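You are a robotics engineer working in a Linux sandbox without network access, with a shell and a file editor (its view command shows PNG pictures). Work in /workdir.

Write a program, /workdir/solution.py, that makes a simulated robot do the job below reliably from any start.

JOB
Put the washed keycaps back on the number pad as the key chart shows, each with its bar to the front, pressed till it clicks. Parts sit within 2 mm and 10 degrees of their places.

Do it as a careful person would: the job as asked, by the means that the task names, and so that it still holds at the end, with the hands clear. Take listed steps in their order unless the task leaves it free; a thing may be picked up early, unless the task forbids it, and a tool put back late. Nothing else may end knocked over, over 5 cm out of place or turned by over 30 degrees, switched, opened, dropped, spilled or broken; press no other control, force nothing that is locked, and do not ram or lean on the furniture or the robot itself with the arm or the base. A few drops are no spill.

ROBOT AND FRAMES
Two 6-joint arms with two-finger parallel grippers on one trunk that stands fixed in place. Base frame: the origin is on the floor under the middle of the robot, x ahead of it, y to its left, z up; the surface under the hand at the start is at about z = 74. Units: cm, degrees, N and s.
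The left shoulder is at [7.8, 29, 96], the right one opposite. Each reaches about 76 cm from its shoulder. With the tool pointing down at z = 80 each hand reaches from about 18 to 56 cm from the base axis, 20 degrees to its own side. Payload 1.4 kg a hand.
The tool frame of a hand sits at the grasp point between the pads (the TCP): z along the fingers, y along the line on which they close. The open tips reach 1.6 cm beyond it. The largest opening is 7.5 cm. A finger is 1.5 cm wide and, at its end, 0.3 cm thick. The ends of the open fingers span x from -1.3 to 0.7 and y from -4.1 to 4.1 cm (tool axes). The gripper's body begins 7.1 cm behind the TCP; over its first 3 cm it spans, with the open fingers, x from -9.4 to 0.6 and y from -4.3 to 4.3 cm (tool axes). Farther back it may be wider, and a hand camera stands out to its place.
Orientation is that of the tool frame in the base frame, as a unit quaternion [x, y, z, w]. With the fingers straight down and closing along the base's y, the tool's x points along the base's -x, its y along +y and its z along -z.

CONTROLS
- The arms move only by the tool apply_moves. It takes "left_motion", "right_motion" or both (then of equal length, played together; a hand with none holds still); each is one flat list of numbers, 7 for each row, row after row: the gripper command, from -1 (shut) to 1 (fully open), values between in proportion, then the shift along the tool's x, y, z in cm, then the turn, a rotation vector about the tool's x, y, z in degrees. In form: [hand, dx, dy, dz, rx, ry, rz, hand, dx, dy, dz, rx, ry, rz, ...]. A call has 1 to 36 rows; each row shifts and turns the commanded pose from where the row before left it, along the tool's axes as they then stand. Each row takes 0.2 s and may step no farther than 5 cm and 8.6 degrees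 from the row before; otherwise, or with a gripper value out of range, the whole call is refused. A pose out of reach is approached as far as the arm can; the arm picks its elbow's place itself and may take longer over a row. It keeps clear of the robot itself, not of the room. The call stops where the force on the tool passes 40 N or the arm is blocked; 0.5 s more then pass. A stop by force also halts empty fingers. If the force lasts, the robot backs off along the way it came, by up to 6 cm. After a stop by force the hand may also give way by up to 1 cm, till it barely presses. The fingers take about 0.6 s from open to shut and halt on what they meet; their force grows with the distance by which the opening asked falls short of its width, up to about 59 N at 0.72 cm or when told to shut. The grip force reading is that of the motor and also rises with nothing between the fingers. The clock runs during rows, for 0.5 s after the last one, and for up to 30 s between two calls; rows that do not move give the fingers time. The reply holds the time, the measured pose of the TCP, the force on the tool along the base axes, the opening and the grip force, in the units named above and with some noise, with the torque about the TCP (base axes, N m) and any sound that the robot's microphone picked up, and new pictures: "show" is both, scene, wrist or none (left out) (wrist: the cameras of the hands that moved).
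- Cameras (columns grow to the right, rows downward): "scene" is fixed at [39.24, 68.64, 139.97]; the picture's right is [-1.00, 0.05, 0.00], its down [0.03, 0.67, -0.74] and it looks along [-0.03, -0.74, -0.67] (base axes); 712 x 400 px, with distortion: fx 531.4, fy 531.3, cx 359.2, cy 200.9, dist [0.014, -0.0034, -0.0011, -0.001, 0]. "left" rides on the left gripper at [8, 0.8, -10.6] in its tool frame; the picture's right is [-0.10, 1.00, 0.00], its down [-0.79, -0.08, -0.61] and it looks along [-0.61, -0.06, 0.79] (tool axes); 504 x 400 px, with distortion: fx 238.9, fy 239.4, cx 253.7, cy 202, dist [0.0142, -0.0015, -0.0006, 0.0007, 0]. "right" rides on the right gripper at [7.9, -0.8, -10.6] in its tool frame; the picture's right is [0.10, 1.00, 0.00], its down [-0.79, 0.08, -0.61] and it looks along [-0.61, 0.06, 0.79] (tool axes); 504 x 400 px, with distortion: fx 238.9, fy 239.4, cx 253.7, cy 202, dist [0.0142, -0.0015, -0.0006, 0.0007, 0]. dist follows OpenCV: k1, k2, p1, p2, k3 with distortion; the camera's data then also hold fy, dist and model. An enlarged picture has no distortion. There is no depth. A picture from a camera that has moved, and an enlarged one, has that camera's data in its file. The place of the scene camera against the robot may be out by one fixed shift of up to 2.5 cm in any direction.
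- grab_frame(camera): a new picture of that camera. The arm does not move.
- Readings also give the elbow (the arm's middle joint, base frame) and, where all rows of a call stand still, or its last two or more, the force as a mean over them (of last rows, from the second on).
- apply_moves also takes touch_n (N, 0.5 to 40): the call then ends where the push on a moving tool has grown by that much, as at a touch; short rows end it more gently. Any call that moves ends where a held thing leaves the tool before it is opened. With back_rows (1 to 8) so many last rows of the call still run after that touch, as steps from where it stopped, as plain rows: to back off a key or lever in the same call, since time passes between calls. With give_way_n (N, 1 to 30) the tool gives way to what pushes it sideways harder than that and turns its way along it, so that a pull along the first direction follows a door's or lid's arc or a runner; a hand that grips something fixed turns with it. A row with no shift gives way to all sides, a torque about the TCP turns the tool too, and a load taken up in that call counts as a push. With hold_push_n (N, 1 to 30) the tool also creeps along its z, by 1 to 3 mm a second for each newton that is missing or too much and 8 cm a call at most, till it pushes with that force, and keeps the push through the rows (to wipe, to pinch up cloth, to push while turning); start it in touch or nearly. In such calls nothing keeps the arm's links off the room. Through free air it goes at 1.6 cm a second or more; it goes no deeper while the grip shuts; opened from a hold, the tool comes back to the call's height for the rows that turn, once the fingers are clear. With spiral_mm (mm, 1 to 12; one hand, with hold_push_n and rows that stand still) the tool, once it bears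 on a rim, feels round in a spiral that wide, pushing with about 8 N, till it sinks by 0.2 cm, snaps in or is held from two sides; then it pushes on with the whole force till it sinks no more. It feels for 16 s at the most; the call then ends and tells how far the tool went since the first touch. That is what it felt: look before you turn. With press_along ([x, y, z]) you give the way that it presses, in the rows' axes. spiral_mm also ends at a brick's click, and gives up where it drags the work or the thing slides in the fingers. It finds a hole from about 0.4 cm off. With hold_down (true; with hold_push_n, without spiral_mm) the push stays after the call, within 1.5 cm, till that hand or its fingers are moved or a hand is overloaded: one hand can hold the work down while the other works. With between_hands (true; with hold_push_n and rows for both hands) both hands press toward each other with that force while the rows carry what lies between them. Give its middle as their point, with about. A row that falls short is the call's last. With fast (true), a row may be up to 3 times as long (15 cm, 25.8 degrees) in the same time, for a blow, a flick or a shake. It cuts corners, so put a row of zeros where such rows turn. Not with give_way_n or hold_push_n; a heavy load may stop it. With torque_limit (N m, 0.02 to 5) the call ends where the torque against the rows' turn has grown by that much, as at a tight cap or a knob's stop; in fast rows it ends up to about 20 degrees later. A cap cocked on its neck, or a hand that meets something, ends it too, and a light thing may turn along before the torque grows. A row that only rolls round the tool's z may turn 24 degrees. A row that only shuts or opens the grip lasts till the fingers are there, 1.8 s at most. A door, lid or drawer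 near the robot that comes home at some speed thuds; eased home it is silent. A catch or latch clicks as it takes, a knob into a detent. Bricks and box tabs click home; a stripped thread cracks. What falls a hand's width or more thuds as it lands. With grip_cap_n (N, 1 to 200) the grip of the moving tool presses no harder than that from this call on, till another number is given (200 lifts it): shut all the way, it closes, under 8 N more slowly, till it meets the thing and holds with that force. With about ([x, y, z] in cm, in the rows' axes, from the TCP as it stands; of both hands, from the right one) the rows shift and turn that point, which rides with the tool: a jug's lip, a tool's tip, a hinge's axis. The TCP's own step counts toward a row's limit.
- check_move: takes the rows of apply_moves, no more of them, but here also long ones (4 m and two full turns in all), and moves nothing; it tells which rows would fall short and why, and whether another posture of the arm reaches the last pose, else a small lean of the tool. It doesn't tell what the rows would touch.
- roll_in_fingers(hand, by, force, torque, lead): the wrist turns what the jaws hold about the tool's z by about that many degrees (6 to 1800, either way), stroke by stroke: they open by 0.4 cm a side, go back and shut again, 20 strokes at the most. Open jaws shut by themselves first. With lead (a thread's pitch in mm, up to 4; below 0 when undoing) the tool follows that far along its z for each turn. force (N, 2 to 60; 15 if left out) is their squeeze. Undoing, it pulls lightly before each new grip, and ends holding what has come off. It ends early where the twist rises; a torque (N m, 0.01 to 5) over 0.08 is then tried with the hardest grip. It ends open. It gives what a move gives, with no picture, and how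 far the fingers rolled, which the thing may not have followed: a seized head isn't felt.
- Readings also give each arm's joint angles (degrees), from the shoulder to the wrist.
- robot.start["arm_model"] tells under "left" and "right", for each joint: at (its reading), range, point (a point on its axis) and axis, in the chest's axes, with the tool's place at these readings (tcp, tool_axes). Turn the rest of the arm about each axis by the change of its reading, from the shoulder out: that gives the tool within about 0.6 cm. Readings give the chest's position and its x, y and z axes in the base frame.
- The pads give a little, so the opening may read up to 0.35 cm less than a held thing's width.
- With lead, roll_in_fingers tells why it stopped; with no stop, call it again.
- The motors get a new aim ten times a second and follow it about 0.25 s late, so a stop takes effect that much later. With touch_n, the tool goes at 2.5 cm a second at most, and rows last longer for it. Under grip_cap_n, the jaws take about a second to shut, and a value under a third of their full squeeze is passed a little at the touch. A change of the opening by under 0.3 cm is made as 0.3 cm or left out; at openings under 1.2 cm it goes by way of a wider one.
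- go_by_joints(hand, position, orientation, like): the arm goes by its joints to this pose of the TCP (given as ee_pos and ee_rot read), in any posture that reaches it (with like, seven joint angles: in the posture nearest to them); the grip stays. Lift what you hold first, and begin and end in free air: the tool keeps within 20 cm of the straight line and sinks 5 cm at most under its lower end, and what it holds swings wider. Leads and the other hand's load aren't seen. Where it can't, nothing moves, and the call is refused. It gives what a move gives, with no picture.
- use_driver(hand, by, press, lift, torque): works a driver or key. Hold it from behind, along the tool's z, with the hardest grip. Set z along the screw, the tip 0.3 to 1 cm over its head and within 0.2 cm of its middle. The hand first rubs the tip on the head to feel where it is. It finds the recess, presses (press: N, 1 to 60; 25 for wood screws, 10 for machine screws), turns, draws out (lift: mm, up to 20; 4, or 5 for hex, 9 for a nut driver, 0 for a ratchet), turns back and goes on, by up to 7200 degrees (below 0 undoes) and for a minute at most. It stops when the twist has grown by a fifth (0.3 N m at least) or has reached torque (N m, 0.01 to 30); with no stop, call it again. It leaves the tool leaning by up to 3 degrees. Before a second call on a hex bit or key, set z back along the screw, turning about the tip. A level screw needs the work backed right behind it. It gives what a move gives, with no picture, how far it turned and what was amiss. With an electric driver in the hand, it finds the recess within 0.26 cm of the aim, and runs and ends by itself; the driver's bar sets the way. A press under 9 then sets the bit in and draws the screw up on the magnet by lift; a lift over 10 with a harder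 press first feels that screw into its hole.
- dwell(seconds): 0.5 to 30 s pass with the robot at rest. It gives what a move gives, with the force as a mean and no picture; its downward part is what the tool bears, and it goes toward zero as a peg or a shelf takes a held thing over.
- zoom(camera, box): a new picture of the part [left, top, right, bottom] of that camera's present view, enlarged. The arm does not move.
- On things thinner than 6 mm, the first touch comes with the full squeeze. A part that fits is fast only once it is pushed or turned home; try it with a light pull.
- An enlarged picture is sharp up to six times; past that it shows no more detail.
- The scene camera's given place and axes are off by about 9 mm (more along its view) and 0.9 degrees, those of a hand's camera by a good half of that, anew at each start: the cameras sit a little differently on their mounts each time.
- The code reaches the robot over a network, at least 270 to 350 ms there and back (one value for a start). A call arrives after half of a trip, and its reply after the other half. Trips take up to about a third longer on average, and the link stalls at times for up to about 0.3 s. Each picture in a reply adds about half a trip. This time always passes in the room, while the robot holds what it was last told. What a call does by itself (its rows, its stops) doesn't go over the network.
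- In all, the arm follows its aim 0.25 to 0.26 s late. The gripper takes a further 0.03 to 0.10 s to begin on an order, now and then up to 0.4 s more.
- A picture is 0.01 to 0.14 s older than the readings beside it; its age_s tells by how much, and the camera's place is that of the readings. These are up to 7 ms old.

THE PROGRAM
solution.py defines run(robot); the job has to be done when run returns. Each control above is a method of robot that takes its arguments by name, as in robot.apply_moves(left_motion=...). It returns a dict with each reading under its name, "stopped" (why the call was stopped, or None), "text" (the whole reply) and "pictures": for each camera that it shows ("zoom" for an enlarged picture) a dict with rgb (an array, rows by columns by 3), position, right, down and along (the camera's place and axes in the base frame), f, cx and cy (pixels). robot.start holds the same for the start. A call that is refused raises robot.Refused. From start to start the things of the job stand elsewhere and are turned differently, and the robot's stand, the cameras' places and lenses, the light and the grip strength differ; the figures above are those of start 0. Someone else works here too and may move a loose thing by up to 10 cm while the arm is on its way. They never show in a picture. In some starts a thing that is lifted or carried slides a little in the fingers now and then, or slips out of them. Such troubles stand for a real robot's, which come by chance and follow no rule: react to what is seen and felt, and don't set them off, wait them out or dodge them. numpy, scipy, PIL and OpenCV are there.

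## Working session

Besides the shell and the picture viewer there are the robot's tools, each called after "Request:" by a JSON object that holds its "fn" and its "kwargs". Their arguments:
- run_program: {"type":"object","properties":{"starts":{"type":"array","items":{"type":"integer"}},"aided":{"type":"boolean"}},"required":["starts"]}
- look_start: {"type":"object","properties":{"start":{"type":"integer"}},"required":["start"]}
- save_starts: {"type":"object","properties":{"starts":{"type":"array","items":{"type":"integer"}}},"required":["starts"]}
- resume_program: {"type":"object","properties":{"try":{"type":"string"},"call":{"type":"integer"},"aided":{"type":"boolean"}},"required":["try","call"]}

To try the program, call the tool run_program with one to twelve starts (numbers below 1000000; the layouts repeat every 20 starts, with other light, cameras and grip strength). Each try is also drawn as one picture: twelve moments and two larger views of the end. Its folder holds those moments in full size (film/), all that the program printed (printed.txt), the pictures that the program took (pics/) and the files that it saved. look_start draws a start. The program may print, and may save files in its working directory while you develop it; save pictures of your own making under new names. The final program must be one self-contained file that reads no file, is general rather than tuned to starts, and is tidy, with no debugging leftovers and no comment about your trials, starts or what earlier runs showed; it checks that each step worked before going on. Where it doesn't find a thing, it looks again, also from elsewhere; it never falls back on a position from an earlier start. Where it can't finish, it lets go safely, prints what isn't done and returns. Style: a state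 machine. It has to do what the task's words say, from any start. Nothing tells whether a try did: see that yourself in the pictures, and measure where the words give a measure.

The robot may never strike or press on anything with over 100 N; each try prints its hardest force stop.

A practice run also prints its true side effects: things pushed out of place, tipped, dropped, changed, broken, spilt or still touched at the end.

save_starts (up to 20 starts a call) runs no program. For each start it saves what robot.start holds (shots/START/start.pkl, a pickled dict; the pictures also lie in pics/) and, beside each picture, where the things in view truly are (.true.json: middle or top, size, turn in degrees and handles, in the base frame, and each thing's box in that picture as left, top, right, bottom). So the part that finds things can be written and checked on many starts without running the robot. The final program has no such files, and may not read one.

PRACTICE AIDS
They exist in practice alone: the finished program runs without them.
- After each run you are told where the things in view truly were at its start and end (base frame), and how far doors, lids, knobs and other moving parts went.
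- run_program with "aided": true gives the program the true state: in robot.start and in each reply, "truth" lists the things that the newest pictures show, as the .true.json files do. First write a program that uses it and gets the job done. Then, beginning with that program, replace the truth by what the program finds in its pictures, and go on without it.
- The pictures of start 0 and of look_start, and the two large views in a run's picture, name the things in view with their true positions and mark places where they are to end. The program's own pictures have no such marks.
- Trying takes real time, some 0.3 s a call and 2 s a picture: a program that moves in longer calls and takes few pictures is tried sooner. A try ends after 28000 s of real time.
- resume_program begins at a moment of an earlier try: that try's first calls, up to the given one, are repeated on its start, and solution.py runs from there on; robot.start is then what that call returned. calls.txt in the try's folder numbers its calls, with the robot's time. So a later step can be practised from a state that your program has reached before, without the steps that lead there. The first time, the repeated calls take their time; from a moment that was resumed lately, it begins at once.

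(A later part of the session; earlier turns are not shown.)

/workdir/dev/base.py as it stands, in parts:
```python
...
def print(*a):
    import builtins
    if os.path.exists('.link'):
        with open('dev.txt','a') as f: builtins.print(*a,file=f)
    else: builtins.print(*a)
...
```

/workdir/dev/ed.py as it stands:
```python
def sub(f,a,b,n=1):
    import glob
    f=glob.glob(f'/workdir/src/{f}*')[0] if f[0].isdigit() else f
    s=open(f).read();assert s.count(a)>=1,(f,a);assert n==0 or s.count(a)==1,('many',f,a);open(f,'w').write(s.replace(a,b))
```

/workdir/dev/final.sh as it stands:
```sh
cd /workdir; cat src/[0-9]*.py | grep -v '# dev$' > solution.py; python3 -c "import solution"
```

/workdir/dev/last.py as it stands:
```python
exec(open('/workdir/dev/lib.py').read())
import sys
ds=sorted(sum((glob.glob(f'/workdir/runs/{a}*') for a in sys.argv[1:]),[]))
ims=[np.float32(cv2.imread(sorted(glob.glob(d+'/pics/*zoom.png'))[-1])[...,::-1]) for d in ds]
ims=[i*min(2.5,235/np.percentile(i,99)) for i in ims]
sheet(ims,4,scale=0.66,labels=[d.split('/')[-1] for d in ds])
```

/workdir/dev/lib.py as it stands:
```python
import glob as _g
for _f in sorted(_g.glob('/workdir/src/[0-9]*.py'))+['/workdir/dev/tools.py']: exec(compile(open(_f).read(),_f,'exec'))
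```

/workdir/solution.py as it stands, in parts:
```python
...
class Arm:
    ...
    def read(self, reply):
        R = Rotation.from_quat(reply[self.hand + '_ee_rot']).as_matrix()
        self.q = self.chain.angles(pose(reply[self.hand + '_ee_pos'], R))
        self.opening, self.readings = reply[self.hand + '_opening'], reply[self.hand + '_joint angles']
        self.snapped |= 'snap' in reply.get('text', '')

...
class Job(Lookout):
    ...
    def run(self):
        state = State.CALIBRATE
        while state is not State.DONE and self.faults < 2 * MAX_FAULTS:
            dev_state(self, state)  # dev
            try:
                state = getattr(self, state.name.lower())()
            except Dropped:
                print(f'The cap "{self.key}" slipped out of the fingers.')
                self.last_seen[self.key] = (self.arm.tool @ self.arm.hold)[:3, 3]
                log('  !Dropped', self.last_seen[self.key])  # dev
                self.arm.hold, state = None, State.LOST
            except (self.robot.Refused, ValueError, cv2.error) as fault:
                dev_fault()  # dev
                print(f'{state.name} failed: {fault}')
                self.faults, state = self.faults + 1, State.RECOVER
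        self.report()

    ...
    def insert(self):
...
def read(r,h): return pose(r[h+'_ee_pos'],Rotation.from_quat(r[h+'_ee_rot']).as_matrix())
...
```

View /workdir/v/m.png

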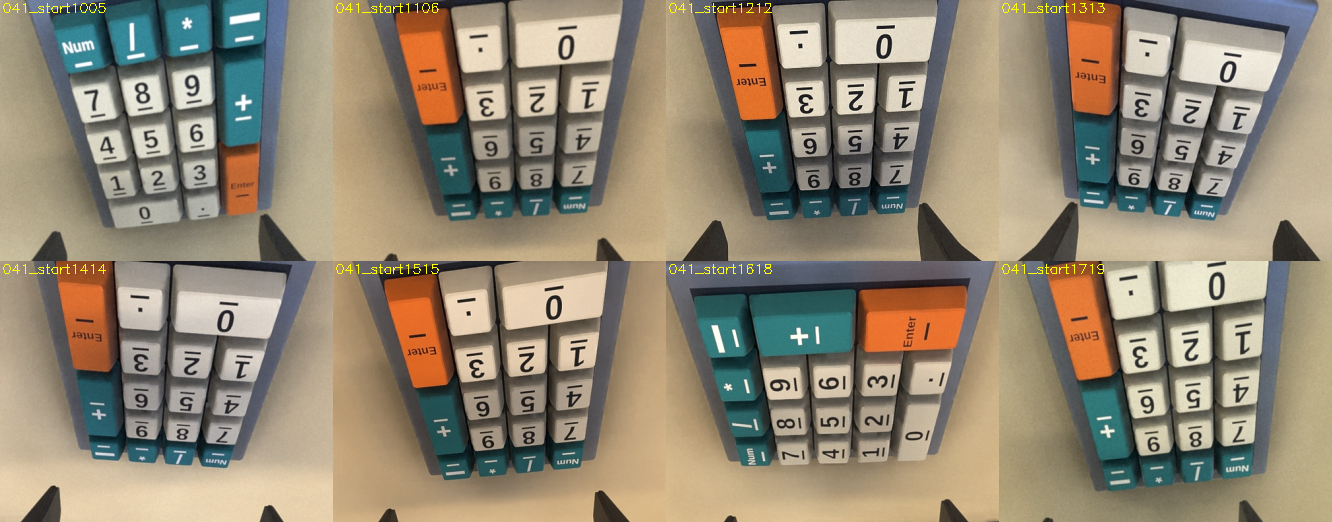

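Request:
{"fn": "run_program", "kwargs": {"starts": [2000,2101,2202,2303,2404,2507,2608,2709,2810,2911,3016,3117]}}

```text
start 2000: the program ran to its end; ended at 800 s after 384 calls; force stops 0; side effects: none; picture: runs/042_start2000/film.png
truly, at the start (base frame, cm): number pad middle [48.5, 5.0, 74.7], turned -90.0 degrees; lock keycap middle [39.6, 0.9, 74.5], turned -57.0 degrees; slash keycap middle [45.7, -8.4, 74.5], turned -91.0 degrees; star keycap middle [40.3, 17.8, 74.5], turned -68.0 degrees; minus keycap middle [36.8, 26.2, 74.5], turned -72.0 degrees; seven keycap middle [51.2, -6.4, 74.5], turned -27.0 degrees; eight keycap middle [58.1, 23.3, 74.5], turned -100.0 degrees; nine keycap middle [30.0, -7.2, 74.5], turned -62.0 degrees; plus keycap middle [34.1, 7.1, 74.5], turned -98.0 degrees; four keycap middle [55.6, 12.7, 74.5], turned -93.0 degrees; five keycap middle [54.7, -12.1, 74.5], turned -80.0 degrees; six keycap middle [38.9, -3.8, 74.5], turned -64.0 degrees; one keycap middle [55.8, -3.2, 74.5], turned -73.0 degrees; two keycap middle [45.5, -24.0, 74.5], turned -11.0 degrees; three keycap middle [53.9, 22.4, 74.5], turned -109.0 degrees; enter keycap middle [50.9, 27.0, 74.5], turned -128.0 degrees
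truly, at the end (base frame, cm): number pad middle [48.2, 5.4, 74.7], turned -87.0 degrees; lock keycap middle [51.9, 8.5, 76.3], turned -88.0 degrees; slash keycap middle [52.0, 6.5, 76.3], turned -88.0 degrees; star keycap middle [52.0, 4.6, 76.3], turned -87.0 degrees; minus keycap middle [52.1, 2.7, 76.3], turned -87.0 degrees; seven keycap middle [50.0, 8.4, 76.3], turned -88.0 degrees; eight keycap middle [50.1, 6.5, 76.3], turned -88.0 degrees; nine keycap middle [50.1, 4.6, 76.3], turned -88.0 degrees; plus keycap middle [49.3, 2.6, 76.3], turned -88.0 degrees; four keycap middle [48.1, 8.3, 76.3], turned -87.0 degrees; five keycap middle [48.1, 6.4, 76.3], turned -87.0 degrees; six keycap middle [48.2, 4.5, 76.3], turned -87.0 degrees; one keycap middle [46.2, 8.2, 76.3], turned -87.0 degrees; two keycap middle [46.2, 6.3, 76.3], turned -90.0 degrees; three keycap middle [46.3, 4.4, 76.3], turned -88.0 degrees; enter keycap middle [45.5, 2.4, 76.3], turned -88.0 degrees
The cap "four" slipped out of the fingers.
The cap "four" slipped out of the fingers.
All caps have clicked home and were seen in their places.

start 2101: the program ran to its end; ended at 815 s after 391 calls; force stops 0; side effects: none; picture: runs/042_start2101/film.png
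truly, at the start (base frame, cm): number pad middle [48.5, 10.0, 74.7], turned -90.0 degrees; lock keycap middle [57.1, 3.7, 74.5], turned -104.0 degrees; slash keycap middle [34.1, -13.4, 74.5], turned -100.0 degrees; star keycap middle [46.8, 22.4, 74.5], turned -109.0 degrees; minus keycap middle [30.0, 21.1, 74.5], turned -114.0 degrees; seven keycap middle [40.2, -1.7, 74.5], turned -104.0 degrees; eight keycap middle [48.8, 28.4, 74.5], turned -136.0 degrees; nine keycap middle [32.4, -4.1, 74.5], turned -86.0 degrees; plus keycap middle [39.9, 18.4, 74.5], turned -79.0 degrees; four keycap middle [62.1, 22.3, 74.5], turned -89.0 degrees; five keycap middle [55.4, -7.0, 74.5], turned -13.0 degrees; six keycap middle [61.5, -8.1, 74.5], turned -86.0 degrees; one keycap middle [44.6, 2.1, 74.5], turned -93.0 degrees; two keycap middle [47.1, -14.8, 74.5], turned -111.0 degrees; three keycap middle [52.4, 37.1, 74.5], turned 27.0 degrees; enter keycap middle [49.1, 32.7, 74.5], turned -84.0 degrees
truly, at the end (base frame, cm): number pad middle [48.5, 9.7, 74.7], turned -92.0 degrees; lock keycap middle [52.4, 12.4, 76.3], turned -93.0 degrees; slash keycap middle [52.3, 10.5, 76.3], turned -92.0 degrees; star keycap middle [52.3, 8.6, 76.3], turned -92.0 degrees; minus keycap middle [52.2, 6.7, 76.3], turned -92.0 degrees; seven keycap middle [50.5, 12.4, 76.3], turned -93.0 degrees; eight keycap middle [50.4, 10.5, 76.3], turned -93.0 degrees; nine keycap middle [50.4, 8.6, 76.3], turned -91.0 degrees; plus keycap middle [49.4, 6.8, 76.3], turned -91.0 degrees; four keycap middle [48.6, 12.5, 76.3], turned -92.0 degrees; five keycap middle [48.5, 10.6, 76.3], turned -92.0 degrees; six keycap middle [48.5, 8.7, 76.3], turned -92.0 degrees; one keycap middle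 [46.7, 12.6, 76.3], turned -91.0 degrees; two keycap middle [46.6, 10.7, 76.3], turned -92.0 degrees; three keycap middle [46.6, 8.8, 76.3], turned -92.0 degrees; enter keycap middle [45.5, 6.9, 76.3], turned -93.0 degrees
The cap "zero" slipped out of the fingers.
All caps have clicked home and were seen in their places.

start 2202: the program ran to its end; ended at 579 s after 300 calls; force stops 0; side effects: none; picture: runs/042_start2202/film.png
truly, at the start (base frame, cm): number pad middle [48.5, 0.0, 74.7], turned -90.0 degrees; lock keycap middle [49.2, -9.9, 74.5], turned -113.0 degrees; slash keycap middle [38.8, -13.0, 74.5], turned -57.0 degrees; star keycap middle [44.7, 13.0, 74.5], turned -126.0 degrees; minus keycap middle [44.3, 29.1, 74.5], turned -117.0 degrees; seven keycap middle [34.9, -9.4, 74.5], turned -105.0 degrees; eight keycap middle [54.2, 17.5, 74.5], turned 175.0 degrees; nine keycap middle [33.5, -15.7, 74.5], turned -131.0 degrees; plus keycap middle [37.3, -0.5, 74.5], turned -134.0 degrees; four keycap middle [43.9, 8.5, 74.5], turned 143.0 degrees; five keycap middle [42.9, -8.9, 74.5], turned -122.0 degrees; six keycap middle [48.3, -15.6, 74.5], turned -87.0 degrees; one keycap middle [54.0, -11.8, 74.5], turned -93.0 degrees; two keycap middle [48.9, -25.0, 74.5], turned -65.0 degrees; three keycap middle [59.1, 28.2, 74.5], turned -83.0 degrees; enter keycap middle [48.1, 22.8, 74.5], turned -101.0 degrees
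truly, at the end (base frame, cm): number pad middle [48.2, -0.2, 74.7], turned -89.0 degrees; lock keycap middle [52.0, 2.7, 76.3], turned -89.0 degrees; slash keycap middle [52.0, 0.8, 76.3], turned -91.0 degrees; star keycap middle [52.0, -1.1, 76.3], turned -89.0 degrees; minus keycap middle [52.0, -3.0, 76.3], turned -89.0 degrees; seven keycap middle [50.0, 2.7, 76.3], turned -89.0 degrees; eight keycap middle [50.1, 0.8, 76.3], turned -89.0 degrees; nine keycap middle [50.1, -1.1, 76.3], turned -89.0 degrees; plus keycap middle [49.2, -3.0, 76.3], turned -89.0 degrees; four keycap middle [48.1, 2.7, 76.3], turned -90.0 degrees; five keycap middle [48.2, 0.8, 76.3], turned -90.0 degrees; six keycap middle [48.2, -1.1, 76.3], turned -89.0 degrees; one keycap middle [46.2, 2.7, 76.3], turned -90.0 degrees; two keycap middle [46.3, 0.8, 76.3], turned -89.0 degrees; three keycap middle [46.3, -1.1, 76.3], turned -90.0 degrees; enter keycap middle [45.4, -3.1, 76.3], turned -90.0 degrees
All caps have clicked home and were seen in their places.

start 2303: the program ran to its end; ended at 666 s after 327 calls; force stops 0; side effects: none; picture: runs/042_start2303/film.png
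truly, at the start (base frame, cm): number pad middle [49.1, -2.7, 74.7], turned -171.0 degrees; lock keycap middle [51.7, -13.3, 74.5], turned -93.0 degrees; slash keycap middle [34.2, -21.8, 74.5], turned -39.0 degrees; star keycap middle [47.7, 9.5, 74.5], turned 95.0 degrees; minus keycap middle [50.3, 25.1, 74.5], turned -66.0 degrees; seven keycap middle [40.5, -6.4, 74.5], turned -97.0 degrees; eight keycap middle [44.5, 22.0, 74.5], turned -158.0 degrees; nine keycap middle [47.2, -12.3, 74.5], turned -108.0 degrees; plus keycap middle [31.2, -0.5, 74.5], turned -82.0 degrees; four keycap middle [53.8, 11.0, 74.5], turned -118.0 degrees; five keycap middle [60.7, -5.3, 74.5], turned -86.0 degrees; six keycap middle [45.4, -16.9, 74.5], turned -62.0 degrees; one keycap middle [57.3, -12.3, 74.5], turned -80.0 degrees; two keycap middle [46.6, -28.1, 74.5], turned -97.0 degrees; three keycap middle [53.8, 19.3, 74.5], turned 86.0 degrees; enter keycap middle [38.9, 6.8, 74.5], turned -121.0 degrees
truly, at the end (base frame, cm): number pad middle [49.0, -3.0, 74.7], turned -173.0 degrees; lock keycap middle [52.3, -6.5, 76.3], turned -174.0 degrees; slash keycap middle [50.4, -6.7, 76.3], turned -174.0 degrees; star keycap middle [48.5, -6.9, 76.3], turned -174.0 degrees; minus keycap middle [46.6, -7.1, 76.3], turned -169.0 degrees; seven keycap middle [52.0, -4.6, 76.3], turned -173.0 degrees; eight keycap middle [50.2, -4.8, 76.3], turned -174.0 degrees; nine keycap middle [48.3, -5.0, 76.3], turned -171.0 degrees; plus keycap middle [46.3, -4.3, 76.3], turned -174.0 degrees; four keycap middle [51.8, -2.7, 76.3], turned -174.0 degrees; five keycap middle [49.9, -2.9, 76.3], turned -174.0 degrees; six keycap middle [48.0, -3.1, 76.3], turned -173.0 degrees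; one keycap middle [51.6, -0.8, 76.3], turned -177.0 degrees; two keycap middle [49.7, -1.0, 76.3], turned -173.0 degrees; three keycap middle [47.8, -1.2, 76.3], turned -173.0 degrees; enter keycap middle [45.8, -0.5, 76.3], turned -174.0 degrees
The cap "nine" slipped out of the fingers.
All caps have clicked home and were seen in their places.

start 2404: the program ran to its end; ended at 620 s after 320 calls; force stops 0; side effects: none; picture: runs/042_start2404/film.png
truly, at the start (base frame, cm): number pad middle [48.5, 15.0, 74.7], turned -90.0 degrees; lock keycap middle [38.1, 8.8, 74.5], turned -52.0 degrees; slash keycap middle [29.9, -6.3, 74.5], turned -78.0 degrees; star keycap middle [42.0, 27.5, 74.5], turned -43.0 degrees; minus keycap middle [53.8, 43.8, 74.5], turned -65.0 degrees; seven keycap middle [36.0, 3.3, 74.5], turned -114.0 degrees; eight keycap middle [56.0, 22.8, 74.5], turned -95.0 degrees; nine keycap middle [40.4, -3.2, 74.5], turned -83.0 degrees; plus keycap middle [32.5, 22.3, 74.5], turned -126.0 degrees; four keycap middle [49.0, 31.8, 74.5], turned -98.0 degrees; five keycap middle [44.3, 6.9, 74.5], turned -85.0 degrees; six keycap middle [48.5, 1.0, 74.5], turned -40.0 degrees; one keycap middle [49.6, 6.8, 74.5], turned -90.0 degrees; two keycap middle [53.7, -4.8, 74.5], turned -104.0 degrees; three keycap middle [54.8, 35.9, 74.5], turned -53.0 degrees; enter keycap middle [49.3, 36.4, 74.5], turned 3.0 degrees
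truly, at the end (base frame, cm): number pad middle [48.4, 14.8, 74.7], turned -92.0 degrees; lock keycap middle [52.3, 17.6, 76.3], turned -92.0 degrees; slash keycap middle [52.2, 15.7, 76.3], turned -92.0 degrees; star keycap middle [52.1, 13.8, 76.3], turned -91.0 degrees; minus keycap middle [52.1, 11.8, 76.3], turned -92.0 degrees; seven keycap middle [50.4, 17.6, 76.3], turned -92.0 degrees; eight keycap middle [50.3, 15.7, 76.3], turned -92.0 degrees; nine keycap middle [50.2, 13.8, 76.3], turned -92.0 degrees; plus keycap middle [49.2, 12.0, 76.3], turned -92.0 degrees; four keycap middle [48.5, 17.7, 76.3], turned -92.0 degrees; five keycap middle [48.4, 15.8, 76.3], turned -92.0 degrees; six keycap middle [48.3, 13.9, 76.3], turned -93.0 degrees; one keycap middle [46.6, 17.8, 76.3], turned -92.0 degrees; two keycap middle [46.5, 15.9, 76.3], turned -91.0 degrees; three keycap middle [46.4, 14.0, 76.3], turned -92.0 degrees; enter keycap middle [45.4, 12.1, 76.3], turned -93.0 degrees
All caps have clicked home and were seen in their places.

start 2507: the program ran to its end; ended at 730 s after 360 calls; force stops 0; side effects: none; picture: runs/042_start2507/film.png
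truly, at the start (base frame, cm): number pad middle [50.3, 4.2, 74.7], turned 173.0 degrees; lock keycap middle [49.9, -6.6, 74.5], turned -71.0 degrees; slash keycap middle [32.4, -9.5, 74.5], turned -104.0 degrees; star keycap middle [60.8, 5.4, 74.5], turned 107.0 degrees; minus keycap middle [52.2, 20.9, 74.5], turned -104.0 degrees; seven keycap middle [37.2, -7.1, 74.5], turned -142.0 degrees; eight keycap middle [58.2, 13.2, 74.5], turned -115.0 degrees; nine keycap middle [35.9, -3.1, 74.5], turned -99.0 degrees; plus keycap middle [38.5, 7.1, 74.5], turned -118.0 degrees; four keycap middle [58.5, 17.5, 74.5], turned -99.0 degrees; five keycap middle [54.3, -10.8, 74.5], turned -88.0 degrees; six keycap middle [58.2, -11.7, 74.5], turned -85.0 degrees; one keycap middle [61.5, -2.1, 74.5], turned -108.0 degrees; two keycap middle [39.2, -16.4, 74.5], turned -137.0 degrees; three keycap middle [59.9, 22.7, 74.5], turned -105.0 degrees; enter keycap middle [39.9, 13.2, 74.5], turned -102.0 degrees
truly, at the end (base frame, cm): number pad middle [50.1, 4.2, 74.7], turned 171.0 degrees; lock keycap middle [52.4, 0.0, 76.3], turned 170.0 degrees; slash keycap middle [50.5, 0.2, 76.3], turned 170.0 degrees; star keycap middle [48.6, 0.5, 76.3], turned 176.0 degrees; minus keycap middle [46.7, 0.8, 76.3], turned 172.0 degrees; seven keycap middle [52.7, 1.8, 76.3], turned 170.0 degrees; eight keycap middle [50.8, 2.1, 76.3], turned 171.0 degrees; nine keycap middle [48.9, 2.4, 76.3], turned 171.0 degrees; plus keycap middle [47.2, 3.7, 76.3], turned 171.0 degrees; four keycap middle [53.0, 3.7, 76.3], turned 171.0 degrees; five keycap middle [51.1, 4.0, 76.3], turned 171.0 degrees; six keycap middle [49.2, 4.3, 76.3], turned 176.0 degrees; one keycap middle [53.3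, 5.6, 76.3], turned 171.0 degrees; two keycap middle [51.4, 5.9, 76.3], turned 172.0 degrees; three keycap middle [49.5, 6.2, 76.3], turned 171.0 degrees; enter keycap middle [47.8, 7.4, 76.3], turned 171.0 degrees
The cap "eight" slipped out of the fingers.
The cap "seven" slipped out of the fingers.
The cap "six" slipped out of the fingers.
All caps have clicked home and were seen in their places.

start 2608: the program ran to its end; ended at 582 s after 299 calls; force stops 0; side effects: none; picture: runs/042_start2608/film.png
truly, at the start (base frame, cm): number pad middle [48.5, 0.0, 74.7], turned -90.0 degrees; lock keycap middle [61.7, -2.3, 74.5], turned -87.0 degrees; slash keycap middle [33.7, -12.9, 74.5], turned -19.0 degrees; star keycap middle [39.8, -1.8, 74.5], turned -95.0 degrees; minus keycap middle [31.8, 15.1, 74.5], turned -79.0 degrees; seven keycap middle [32.6, -4.3, 74.5], turned -93.0 degrees; eight keycap middle [44.3, 12.2, 74.5], turned -79.0 degrees; nine keycap middle [45.4, -18.4, 74.5], turned 171.0 degrees; plus keycap middle [36.5, 4.6, 74.5], turned -78.0 degrees; four keycap middle [51.3, 10.6, 74.5], turned -109.0 degrees; five keycap middle [58.7, -5.8, 74.5], turned -100.0 degrees; six keycap middle [60.9, -14.2, 74.5], turned -71.0 degrees; one keycap middle [51.8, -17.1, 74.5], turned -34.0 degrees; two keycap middle [47.8, -22.6, 74.5], turned -84.0 degrees; three keycap middle [50.6, 15.0, 74.5], turned -56.0 degrees; enter keycap middle [51.0, 19.9, 74.5], turned 30.0 degrees
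truly, at the end (base frame, cm): number pad middle [48.6, -0.2, 74.7], turned -90.0 degrees; lock keycap middle [52.4, 2.6, 76.3], turned -90.0 degrees; slash keycap middle [52.4, 0.7, 76.3], turned -92.0 degrees; star keycap middle [52.4, -1.2, 76.3], turned -89.0 degrees; minus keycap middle [52.3, -3.1, 76.3], turned -88.0 degrees; seven keycap middle [50.5, 2.6, 76.3], turned -90.0 degrees; eight keycap middle [50.5, 0.7, 76.3], turned -90.0 degrees; nine keycap middle [50.5, -1.2, 76.3], turned -91.0 degrees; plus keycap middle [49.5, -3.1, 76.3], turned -90.0 degrees; four keycap middle [48.6, 2.6, 76.3], turned -89.0 degrees; five keycap middle [48.6, 0.7, 76.3], turned -91.0 degrees; six keycap middle [48.5, -1.2, 76.3], turned -91.0 degrees; one keycap middle [46.7, 2.6, 76.3], turned -92.0 degrees; two keycap middle [46.7, 0.7, 76.3], turned -90.0 degrees; three keycap middle [46.6, -1.2, 76.3], turned -90.0 degrees; enter keycap middle [45.7, -3.1, 76.3], turned -91.0 degrees
All caps have clicked home and were seen in their places.

start 2709: the program ran to its end; ended at 788 s after 371 calls; force stops 0; side effects: none; picture: runs/042_start2709/film.png
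truly, at the start (base frame, cm): number pad middle [52.8, 4.1, 74.7], turned 5.0 degrees; lock keycap middle [66.8, -2.3, 74.5], turned -87.0 degrees; slash keycap middle [38.3, -17.7, 74.5], turned 52.0 degrees; star keycap middle [41.2, 8.8, 74.5], turned -131.0 degrees; minus keycap middle [39.8, 20.5, 74.5], turned -126.0 degrees; seven keycap middle [43.2, -1.4, 74.5], turned -91.0 degrees; eight keycap middle [47.9, 28.0, 74.5], turned -96.0 degrees; nine keycap middle [36.8, -6.8, 74.5], turned -106.0 degrees; plus keycap middle [36.1, 7.6, 74.5], turned -84.0 degrees; four keycap middle [54.3, 17.7, 74.5], turned -117.0 degrees; five keycap middle [61.4, -14.4, 74.5], turned -101.0 degrees; six keycap middle [46.3, -14.8, 74.5], turned -12.0 degrees; one keycap middle [59.5, -6.1, 74.5], turned -139.0 degrees; two keycap middle [52.8, -7.4, 74.5], turned -106.0 degrees; three keycap middle [49.8, 31.9, 74.5], turned -136.0 degrees; enter keycap middle [48.0, 13.0, 74.5], turned -88.0 degrees
truly, at the end (base frame, cm): number pad middle [53.2, 4.4, 74.7], turned 6.0 degrees; lock keycap middle [49.9, 7.9, 76.3], turned 7.0 degrees; slash keycap middle [51.8, 8.1, 76.3], turned 5.0 degrees; star keycap middle [53.7, 8.2, 76.3], turned 6.0 degrees; minus keycap middle [55.6, 8.4, 76.3], turned 4.0 degrees; seven keycap middle [50.1, 6.0, 76.3], turned 6.0 degrees; eight keycap middle [52.0, 6.2, 76.3], turned 6.0 degrees; nine keycap middle [53.9, 6.3, 76.3], turned 6.0 degrees; plus keycap middle [55.9, 5.6, 76.3], turned 5.0 degrees; four keycap middle [50.3, 4.1, 76.3], turned 4.0 degrees; five keycap middle [52.2, 4.3, 76.3], turned 3.0 degrees; six keycap middle [54.1, 4.5, 76.3], turned 5.0 degrees; one keycap middle [50.5, 2.2, 76.3], turned 5.0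 degrees; two keycap middle [52.4, 2.4, 76.3], turned 7.0 degrees; three keycap middle [54.3, 2.6, 76.3], turned 5.0 degrees; enter keycap middle [56.3, 1.8, 76.3], turned 6.0 degrees
The cap "five" slipped out of the fingers.
All caps have clicked home and were seen in their places.

start 2810: the program ran to its end; ended at 554 s after 285 calls; force stops 0; side effects: none; picture: runs/042_start2810/film.png
truly, at the start (base frame, cm): number pad middle [48.5, 5.0, 74.7], turned -90.0 degrees; lock keycap middle [46.1, -6.3, 74.5], turned -64.0 degrees; slash keycap middle [42.6, -23.7, 74.5], turned -82.0 degrees; star keycap middle [50.4, 14.6, 74.5], turned -88.0 degrees; minus keycap middle [36.4, 28.4, 74.5], turned -21.0 degrees; seven keycap middle [42.2, -8.7, 74.5], turned 110.0 degrees; eight keycap middle [49.1, 20.5, 74.5], turned -173.0 degrees; nine keycap middle [30.8, -2.1, 74.5], turned -61.0 degrees; plus keycap middle [35.6, 4.3, 74.5], turned -86.0 degrees; four keycap middle [58.3, 20.9, 74.5], turned -76.0 degrees; five keycap middle [53.3, -15.9, 74.5], turned -65.0 degrees; six keycap middle [47.0, -12.5, 74.5], turned -85.0 degrees; one keycap middle [51.9, -11.0, 74.5], turned -118.0 degrees; two keycap middle [49.5, -18.4, 74.5], turned -97.0 degrees; three keycap middle [57.7, 27.7, 74.5], turned 47.0 degrees; enter keycap middle [49.1, 27.4, 74.5], turned -76.0 degrees
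truly, at the end (base frame, cm): number pad middle [48.6, 4.8, 74.7], turned -94.0 degrees; lock keycap middle [52.7, 7.3, 76.3], turned -93.0 degrees; slash keycap middle [52.5, 5.4, 76.3], turned -94.0 degrees; star keycap middle [52.4, 3.5, 76.3], turned -95.0 degrees; minus keycap middle [52.2, 1.6, 76.3], turned -94.0 degrees; seven keycap middle [50.8, 7.5, 76.3], turned -94.0 degrees; eight keycap middle [50.6, 5.6, 76.3], turned -94.0 degrees; nine keycap middle [50.5, 3.7, 76.3], turned -95.0 degrees; plus keycap middle [49.4, 1.9, 76.3], turned -94.0 degrees; four keycap middle [48.9, 7.6, 76.3], turned -95.0 degrees; five keycap middle [48.7, 5.7, 76.3], turned -94.0 degrees; six keycap middle [48.6, 3.8, 76.3], turned -94.0 degrees; one keycap middle [47.0, 7.8, 76.3], turned -94.0 degrees; two keycap middle [46.8, 5.9, 76.3], turned -94.0 degrees; three keycap middle [46.7, 4.0, 76.3], turned -95.0 degrees; enter keycap middle [45.6, 2.1, 76.3], turned -95.0 degrees
All caps have clicked home and were seen in their places.

start 2911: the program ran to its end; ended at 664 s after 324 calls; force stops 0; side effects: none; picture: runs/042_start2911/film.png
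truly, at the start (base frame, cm): number pad middle [53.5, 15.0, 74.7], turned -90.0 degrees; lock keycap middle [55.2, 4.0, 74.5], turned -58.0 degrees; slash keycap middle [50.2, -5.5, 74.5], turned -56.0 degrees; star keycap middle [52.6, 26.6, 74.5], turned -98.0 degrees; minus keycap middle [57.0, 31.8, 74.5], turned -79.0 degrees; seven keycap middle [49.6, 2.7, 74.5], turned 6.0 degrees; eight keycap middle [65.3, 22.1, 74.5], turned -113.0 degrees; nine keycap middle [40.5, 2.2, 74.5], turned 60.0 degrees; plus keycap middle [43.4, 15.9, 74.5], turned -91.0 degrees; four keycap middle [63.3, 27.5, 74.5], turned -96.0 degrees; five keycap middle [59.1, -6.1, 74.5], turned -109.0 degrees; six keycap middle [45.6, 4.3, 74.5], turned -83.0 degrees; one keycap middle [56.5, -0.9, 74.5], turned -167.0 degrees; two keycap middle [63.5, -0.4, 74.5], turned -134.0 degrees; three keycap middle [63.6, 40.0, 74.5], turned 31.0 degrees; enter keycap middle [54.3, 36.1, 74.5], turned -71.0 degrees
truly, at the end (base frame, cm): number pad middle [53.7, 15.1, 74.7], turned -91.0 degrees; lock keycap middle [57.5, 17.9, 76.3], turned -91.0 degrees; slash keycap middle [57.5, 16.0, 76.3], turned -92.0 degrees; star keycap middle [57.5, 14.1, 76.3], turned -90.0 degrees; minus keycap middle [57.5, 12.2, 76.3], turned -90.0 degrees; seven keycap middle [55.6, 18.0, 76.3], turned -91.0 degrees; eight keycap middle [55.6, 16.0, 76.3], turned -90.0 degrees; nine keycap middle [55.6, 14.1, 76.3], turned -91.0 degrees; plus keycap middle [54.6, 12.3, 76.3], turned -91.0 degrees; four keycap middle [53.7, 18.0, 76.3], turned -91.0 degrees; five keycap middle [53.7, 16.1, 76.3], turned -91.0 degrees; six keycap middle [53.7, 14.2, 76.3], turned -90.0 degrees; one keycap middle [51.8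, 18.0, 76.3], turned -90.0 degrees; two keycap middle [51.8, 16.1, 76.3], turned -90.0 degrees; three keycap middle [51.8, 14.2, 76.3], turned -91.0 degrees; enter keycap middle [50.8, 12.3, 76.3], turned -91.0 degrees
All caps have clicked home and were seen in their places.

start 3016: the program ran to its end; ended at 708 s after 334 calls; force stops 0; side effects: none; picture: runs/042_start3016/film.png
truly, at the start (base frame, cm): number pad middle [48.5, -5.0, 74.7], turned -90.0 degrees; lock keycap middle [37.6, -13.2, 74.5], turned -89.0 degrees; slash keycap middle [47.2, -32.0, 74.5], turned -111.0 degrees; star keycap middle [39.0, 6.2, 74.5], turned -85.0 degrees; minus keycap middle [41.1, 17.4, 74.5], turned -101.0 degrees; seven keycap middle [52.0, -17.3, 74.5], turned 98.0 degrees; eight keycap middle [59.3, 11.5, 74.5], turned -101.0 degrees; nine keycap middle [40.9, -25.4, 74.5], turned -109.0 degrees; plus keycap middle [33.5, 4.0, 74.5], turned -122.0 degrees; four keycap middle [64.2, -6.0, 74.5], turned -61.0 degrees; five keycap middle [56.8, -23.9, 74.5], turned -75.0 degrees; six keycap middle [44.5, -17.8, 74.5], turned -58.0 degrees; one keycap middle [57.0, -18.9, 74.5], turned -65.0 degrees; two keycap middle [36.1, -21.7, 74.5], turned -93.0 degrees; three keycap middle [53.2, 7.0, 74.5], turned -93.0 degrees; enter keycap middle [58.9, 1.1, 74.5], turned 43.0 degrees
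truly, at the end (base frame, cm): number pad middle [48.9, -5.1, 74.7], turned -89.0 degrees; lock keycap middle [52.7, -2.2, 76.3], turned -90.0 degrees; slash keycap middle [52.7, -4.1, 76.3], turned -90.0 degrees; star keycap middle [52.7, -6.0, 76.3], turned -89.0 degrees; minus keycap middle [52.8, -7.9, 76.3], turned -89.0 degrees; seven keycap middle [50.8, -2.2, 76.3], turned -88.0 degrees; eight keycap middle [50.8, -4.1, 76.3], turned -90.0 degrees; nine keycap middle [50.8, -6.0, 76.3], turned -91.0 degrees; plus keycap middle [49.9, -8.0, 76.3], turned -89.0 degrees; four keycap middle [48.9, -2.3, 76.3], turned -89.0 degrees; five keycap middle [48.9, -4.2, 76.3], turned -89.0 degrees; six keycap middle [48.9, -6.1, 76.3], turned -89.0 degrees; one keycap middle [47.0, -2.3, 76.3], turned -89.0 degrees; two keycap middle [47.0, -4.2, 76.3], turned -89.0 degrees; three keycap middle [47.0, -6.1, 76.3], turned -89.0 degrees; enter keycap middle [46.1, -8.0, 76.3], turned -90.0 degrees
The cap "nine" slipped out of the fingers.
All caps have clicked home and were seen in their places.

start 3117: the program ran to its end; ended at 602 s after 306 calls; force stops 0; side effects: none; picture: runs/042_start3117/film.png
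truly, at the start (base frame, cm): number pad middle [54.0, 16.0, 74.7], turned -60.0 degrees; lock keycap middle [54.3, 3.1, 74.5], turned -93.0 degrees; slash keycap middle [42.5, 1.0, 74.5], turned -48.0 degrees; star keycap middle [55.3, 28.4, 74.5], turned -130.0 degrees; minus keycap middle [58.7, 43.5, 74.5], turned -71.0 degrees; seven keycap middle [48.6, 2.7, 74.5], turned -110.0 degrees; eight keycap middle [69.3, 29.1, 74.5], turned -106.0 degrees; nine keycap middle [36.4, 4.5, 74.5], turned 115.0 degrees; plus keycap middle [40.9, 26.5, 74.5], turned -105.0 degrees; four keycap middle [60.2, 29.1, 74.5], turned -93.0 degrees; five keycap middle [67.0, 7.0, 74.5], turned -98.0 degrees; six keycap middle [42.2, 6.3, 74.5], turned -84.0 degrees; one keycap middle [47.6, -1.2, 74.5], turned -120.0 degrees; two keycap middle [61.2, 0.0, 74.5], turned -130.0 degrees; three keycap middle [64.2, 40.1, 74.5], turned -50.0 degrees; enter keycap middle [49.6, 27.8, 74.5], turned -19.0 degrees
truly, at the end (base frame, cm): number pad middle [54.0, 16.1, 74.7], turned -62.0 degrees; lock keycap middle [56.0, 20.4, 76.3], turned -62.0 degrees; slash keycap middle [56.9, 18.7, 76.3], turned -64.0 degrees; star keycap middle [57.8, 17.1, 76.3], turned -61.0 degrees; minus keycap middle [58.8, 15.4, 76.3], turned -61.0 degrees; seven keycap middle [54.4, 19.5, 76.3], turned -62.0 degrees; eight keycap middle [55.3, 17.8, 76.3], turned -62.0 degrees; nine keycap middle [56.2, 16.2, 76.3], turned -61.0 degrees; plus keycap middle [56.2, 14.0, 76.3], turned -61.0 degrees; four keycap middle [52.7, 18.6, 76.3], turned -62.0 degrees; five keycap middle [53.6, 16.9, 76.3], turned -62.0 degrees; six keycap middle [54.5, 15.2, 76.3], turned -62.0 degrees; one keycap middle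 [51.0, 17.7, 76.3], turned -61.0 degrees; two keycap middle [51.9, 16.0, 76.3], turned -61.0 degrees; three keycap middle [52.8, 14.3, 76.3], turned -62.0 degrees; enter keycap middle [52.9, 12.2, 76.3], turned -62.0 degrees
All caps have clicked home and were seen in their places.
```

```bash
cd /workdir; python3 dev/last.py 042; python3 dev/summ.py -q 042 | grep '==\|NOCLICK\|Dropped\|PUSH\|Rock\|OUTSIDE\|out of reach\|Error\|MOVED\|POOR\|LOST' | cut -c1-190
```

```text
== 042_start2000
192 four l15 g LEFT !Dropped [48.3   8.84 77.46] <LOST@201> S f20 f16 S f69 S
232 four l5 g g !Regrip 1.53 g g(0.27,-0.09) LEFT !Dropped [37.55 -3.04 78.2 ] <LOST@247> S f69 S
285 two r20 g g h0.03 I(0.02,0.00,1.60) blk P26!NOCLICK
303 two PUSH k k P26
== 042_start2101
 POOR cap fit zero 0.6082474226804123
52 minus l15 <LOST@54> S S f26 S S S
74 minus l15 <LOST@76> S S
340 zero l5 g g h-0.17 I(-0.28,0.06,1.86) LEFT !Dropped [45.55 11.64 76.5 ] <LOST@355> S f26 f66 f64 S
361 zero l0R22[45.6,10.9,76.1] f19 <LOST@363> S f67 f67 S
== 042_start2202
== 042_start2303
40 minus l25 g g h0.06 I(-0.02,0.08,1.61) blk P17!NOCLICK
60 minus PUSH k k P17
121 nine r10 g h-0.14 LEFT !Dropped [47.87 -4.3  76.15] <LOST@130> S f21 f42 f54 S
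136 nine PUSH k k k P22
251 one r30 g h0.02 I(0.03,0.02,1.63) blk P22!NOCLICK
266 one PUSH k k k k k k
279 one PUSH k k P22
== 042_start2404
== 042_start2507
62 star l30 g h0.20 PAD MOVED [-0.75  0.74 -0.58  0.95  1.34 -0.02] I(0.65,-0.20,2.55) I(-0.39,0.41,1.81) I(-0.38,-0.00,1.44) I(0.02,0.02,1.61) blk P17!NOCLICK
84 star PUSH k k k P26
141 eight l20 g g LEFT !Dropped [57.36 13.67 78.09] <LOST@150> S S
164 seven l20 g g h-0.15 LEFT !Dropped [52.41  2.75 76.24] <LOST@175> S f16 f26 f45 f18 f44 S
182 seven PUSH k k P26
200 six r30 g h-0.15 I(0.11,-0.29,1.84) I(-0.23,0.11,1.80) LEFT !Dropped [48.96  5.58 76.22] <LOST@215> S f50 f21 f21 f50 S
222 six PUSH k k P26
== 042_start2608
83 slash r25 <LOST@85> S f64 f17 S
== 042_start2709
169 six r30 <LOST@173> S S
192 five r30 g g h-0.25 LEFT !Dropped [52.54  3.6  76.1 ] <LOST@203> S f23 f57 f58 S
211 five PUSH k k k P26
== 042_start2810
== 042_start2911
== 042_start3016
44 minus r30 <LOST@46> S S S S S
126 nine r10 g h-0.17 LEFT !Dropped [50.4  -6.73 76.23] <LOST@135> S f64 f65 S
140 nine PUSH k k P17
213 four r40R g ["right hand out of reach, approached as far as the arm can: row 1 (row 1: the arm can't take that po
309 zero r30 g h0.10 I(0.01,0.05,1.62) blk P22!NOCLICK
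326 zero PUSH k k P22 END 334 599
== 042_start3117
```

View /workdir/v/m.png

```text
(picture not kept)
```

```bash
cd /workdir && cat > /tmp/e.py <<'EOF'
exec(open('/workdir/dev/ed.py').read())
sub('70',"except (self.robot.Refused, ValueError, cv2.error) as fault:","except (self.robot.Refused, ValueError, LookupError, cv2.error) as fault:")
EOF
python3 /tmp/e.py; bash dev/final.sh; cp solution.py /tmp/final_v1.py; wc solution.py; awk 'length>120' solution.py; grep -n -i 'dev\b\|dev_\|log(\|open(\|pickle\|truth\|trial\|debug\|TODO\|import ' solution.py | grep -v 'np.log('; grep -n 'print(' solution.py | grep -v '_print('; python3 - <<'EOF'
import ast,builtins,sys
sys.path.insert(0,'/workdir');import solution
t=ast.parse(open('/workdir/solution.py').read())
bound={n.id for n in ast.walk(t) if isinstance(n,ast.Name) and isinstance(n.ctx,ast.Store)}|{a.arg for a in ast.walk(t) if isinstance(a,ast.arg)}|{n.name for n in ast.walk(t) if isinstance(n,(ast.FunctionDef,ast.ClassDef,ast.ExceptHandler))}
print('undefined:',{n.id for n in ast.walk(t) if isinstance(n,ast.Name)}-bound-set(dir(builtins))-set(vars(solution)))
print('states without a method:',[s.name for s in solution.State if not hasattr(solution.Job,s.name.lower())])
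EOF
diff <(cat src/[0-9]*.py) solution.py | grep -c '^<'; cat src/[0-9]*.py | grep '# dev$' | grep -v '^\s*\(log(\|dev_\)'
```

```text
 1824 13089 95176 solution.py
7:from collections import Counter, namedtuple
8:from enum import Enum, auto
9:from functools import lru_cache, partial
10:from itertools import product
12:import cv2
13:import numpy as np
14:from scipy.spatial.transform import Rotation
832:            print(f'The {self.hand} arm could not settle: {refusal}')
1516:                print(f'The cap "{self.key}" slipped out of the fingers.')
1520:                print(f'{state.name} failed: {fault}')
1531:                print(f'Not done, {what}: {", ".join(keys)}.')
1533:            print('All caps have clicked home and were seen in their places.')
1608:        print('The number pad was not found.')
1768:            print('A finger is caught between the keys.')
undefined: set()
states without a method: ['DONE']
36
```

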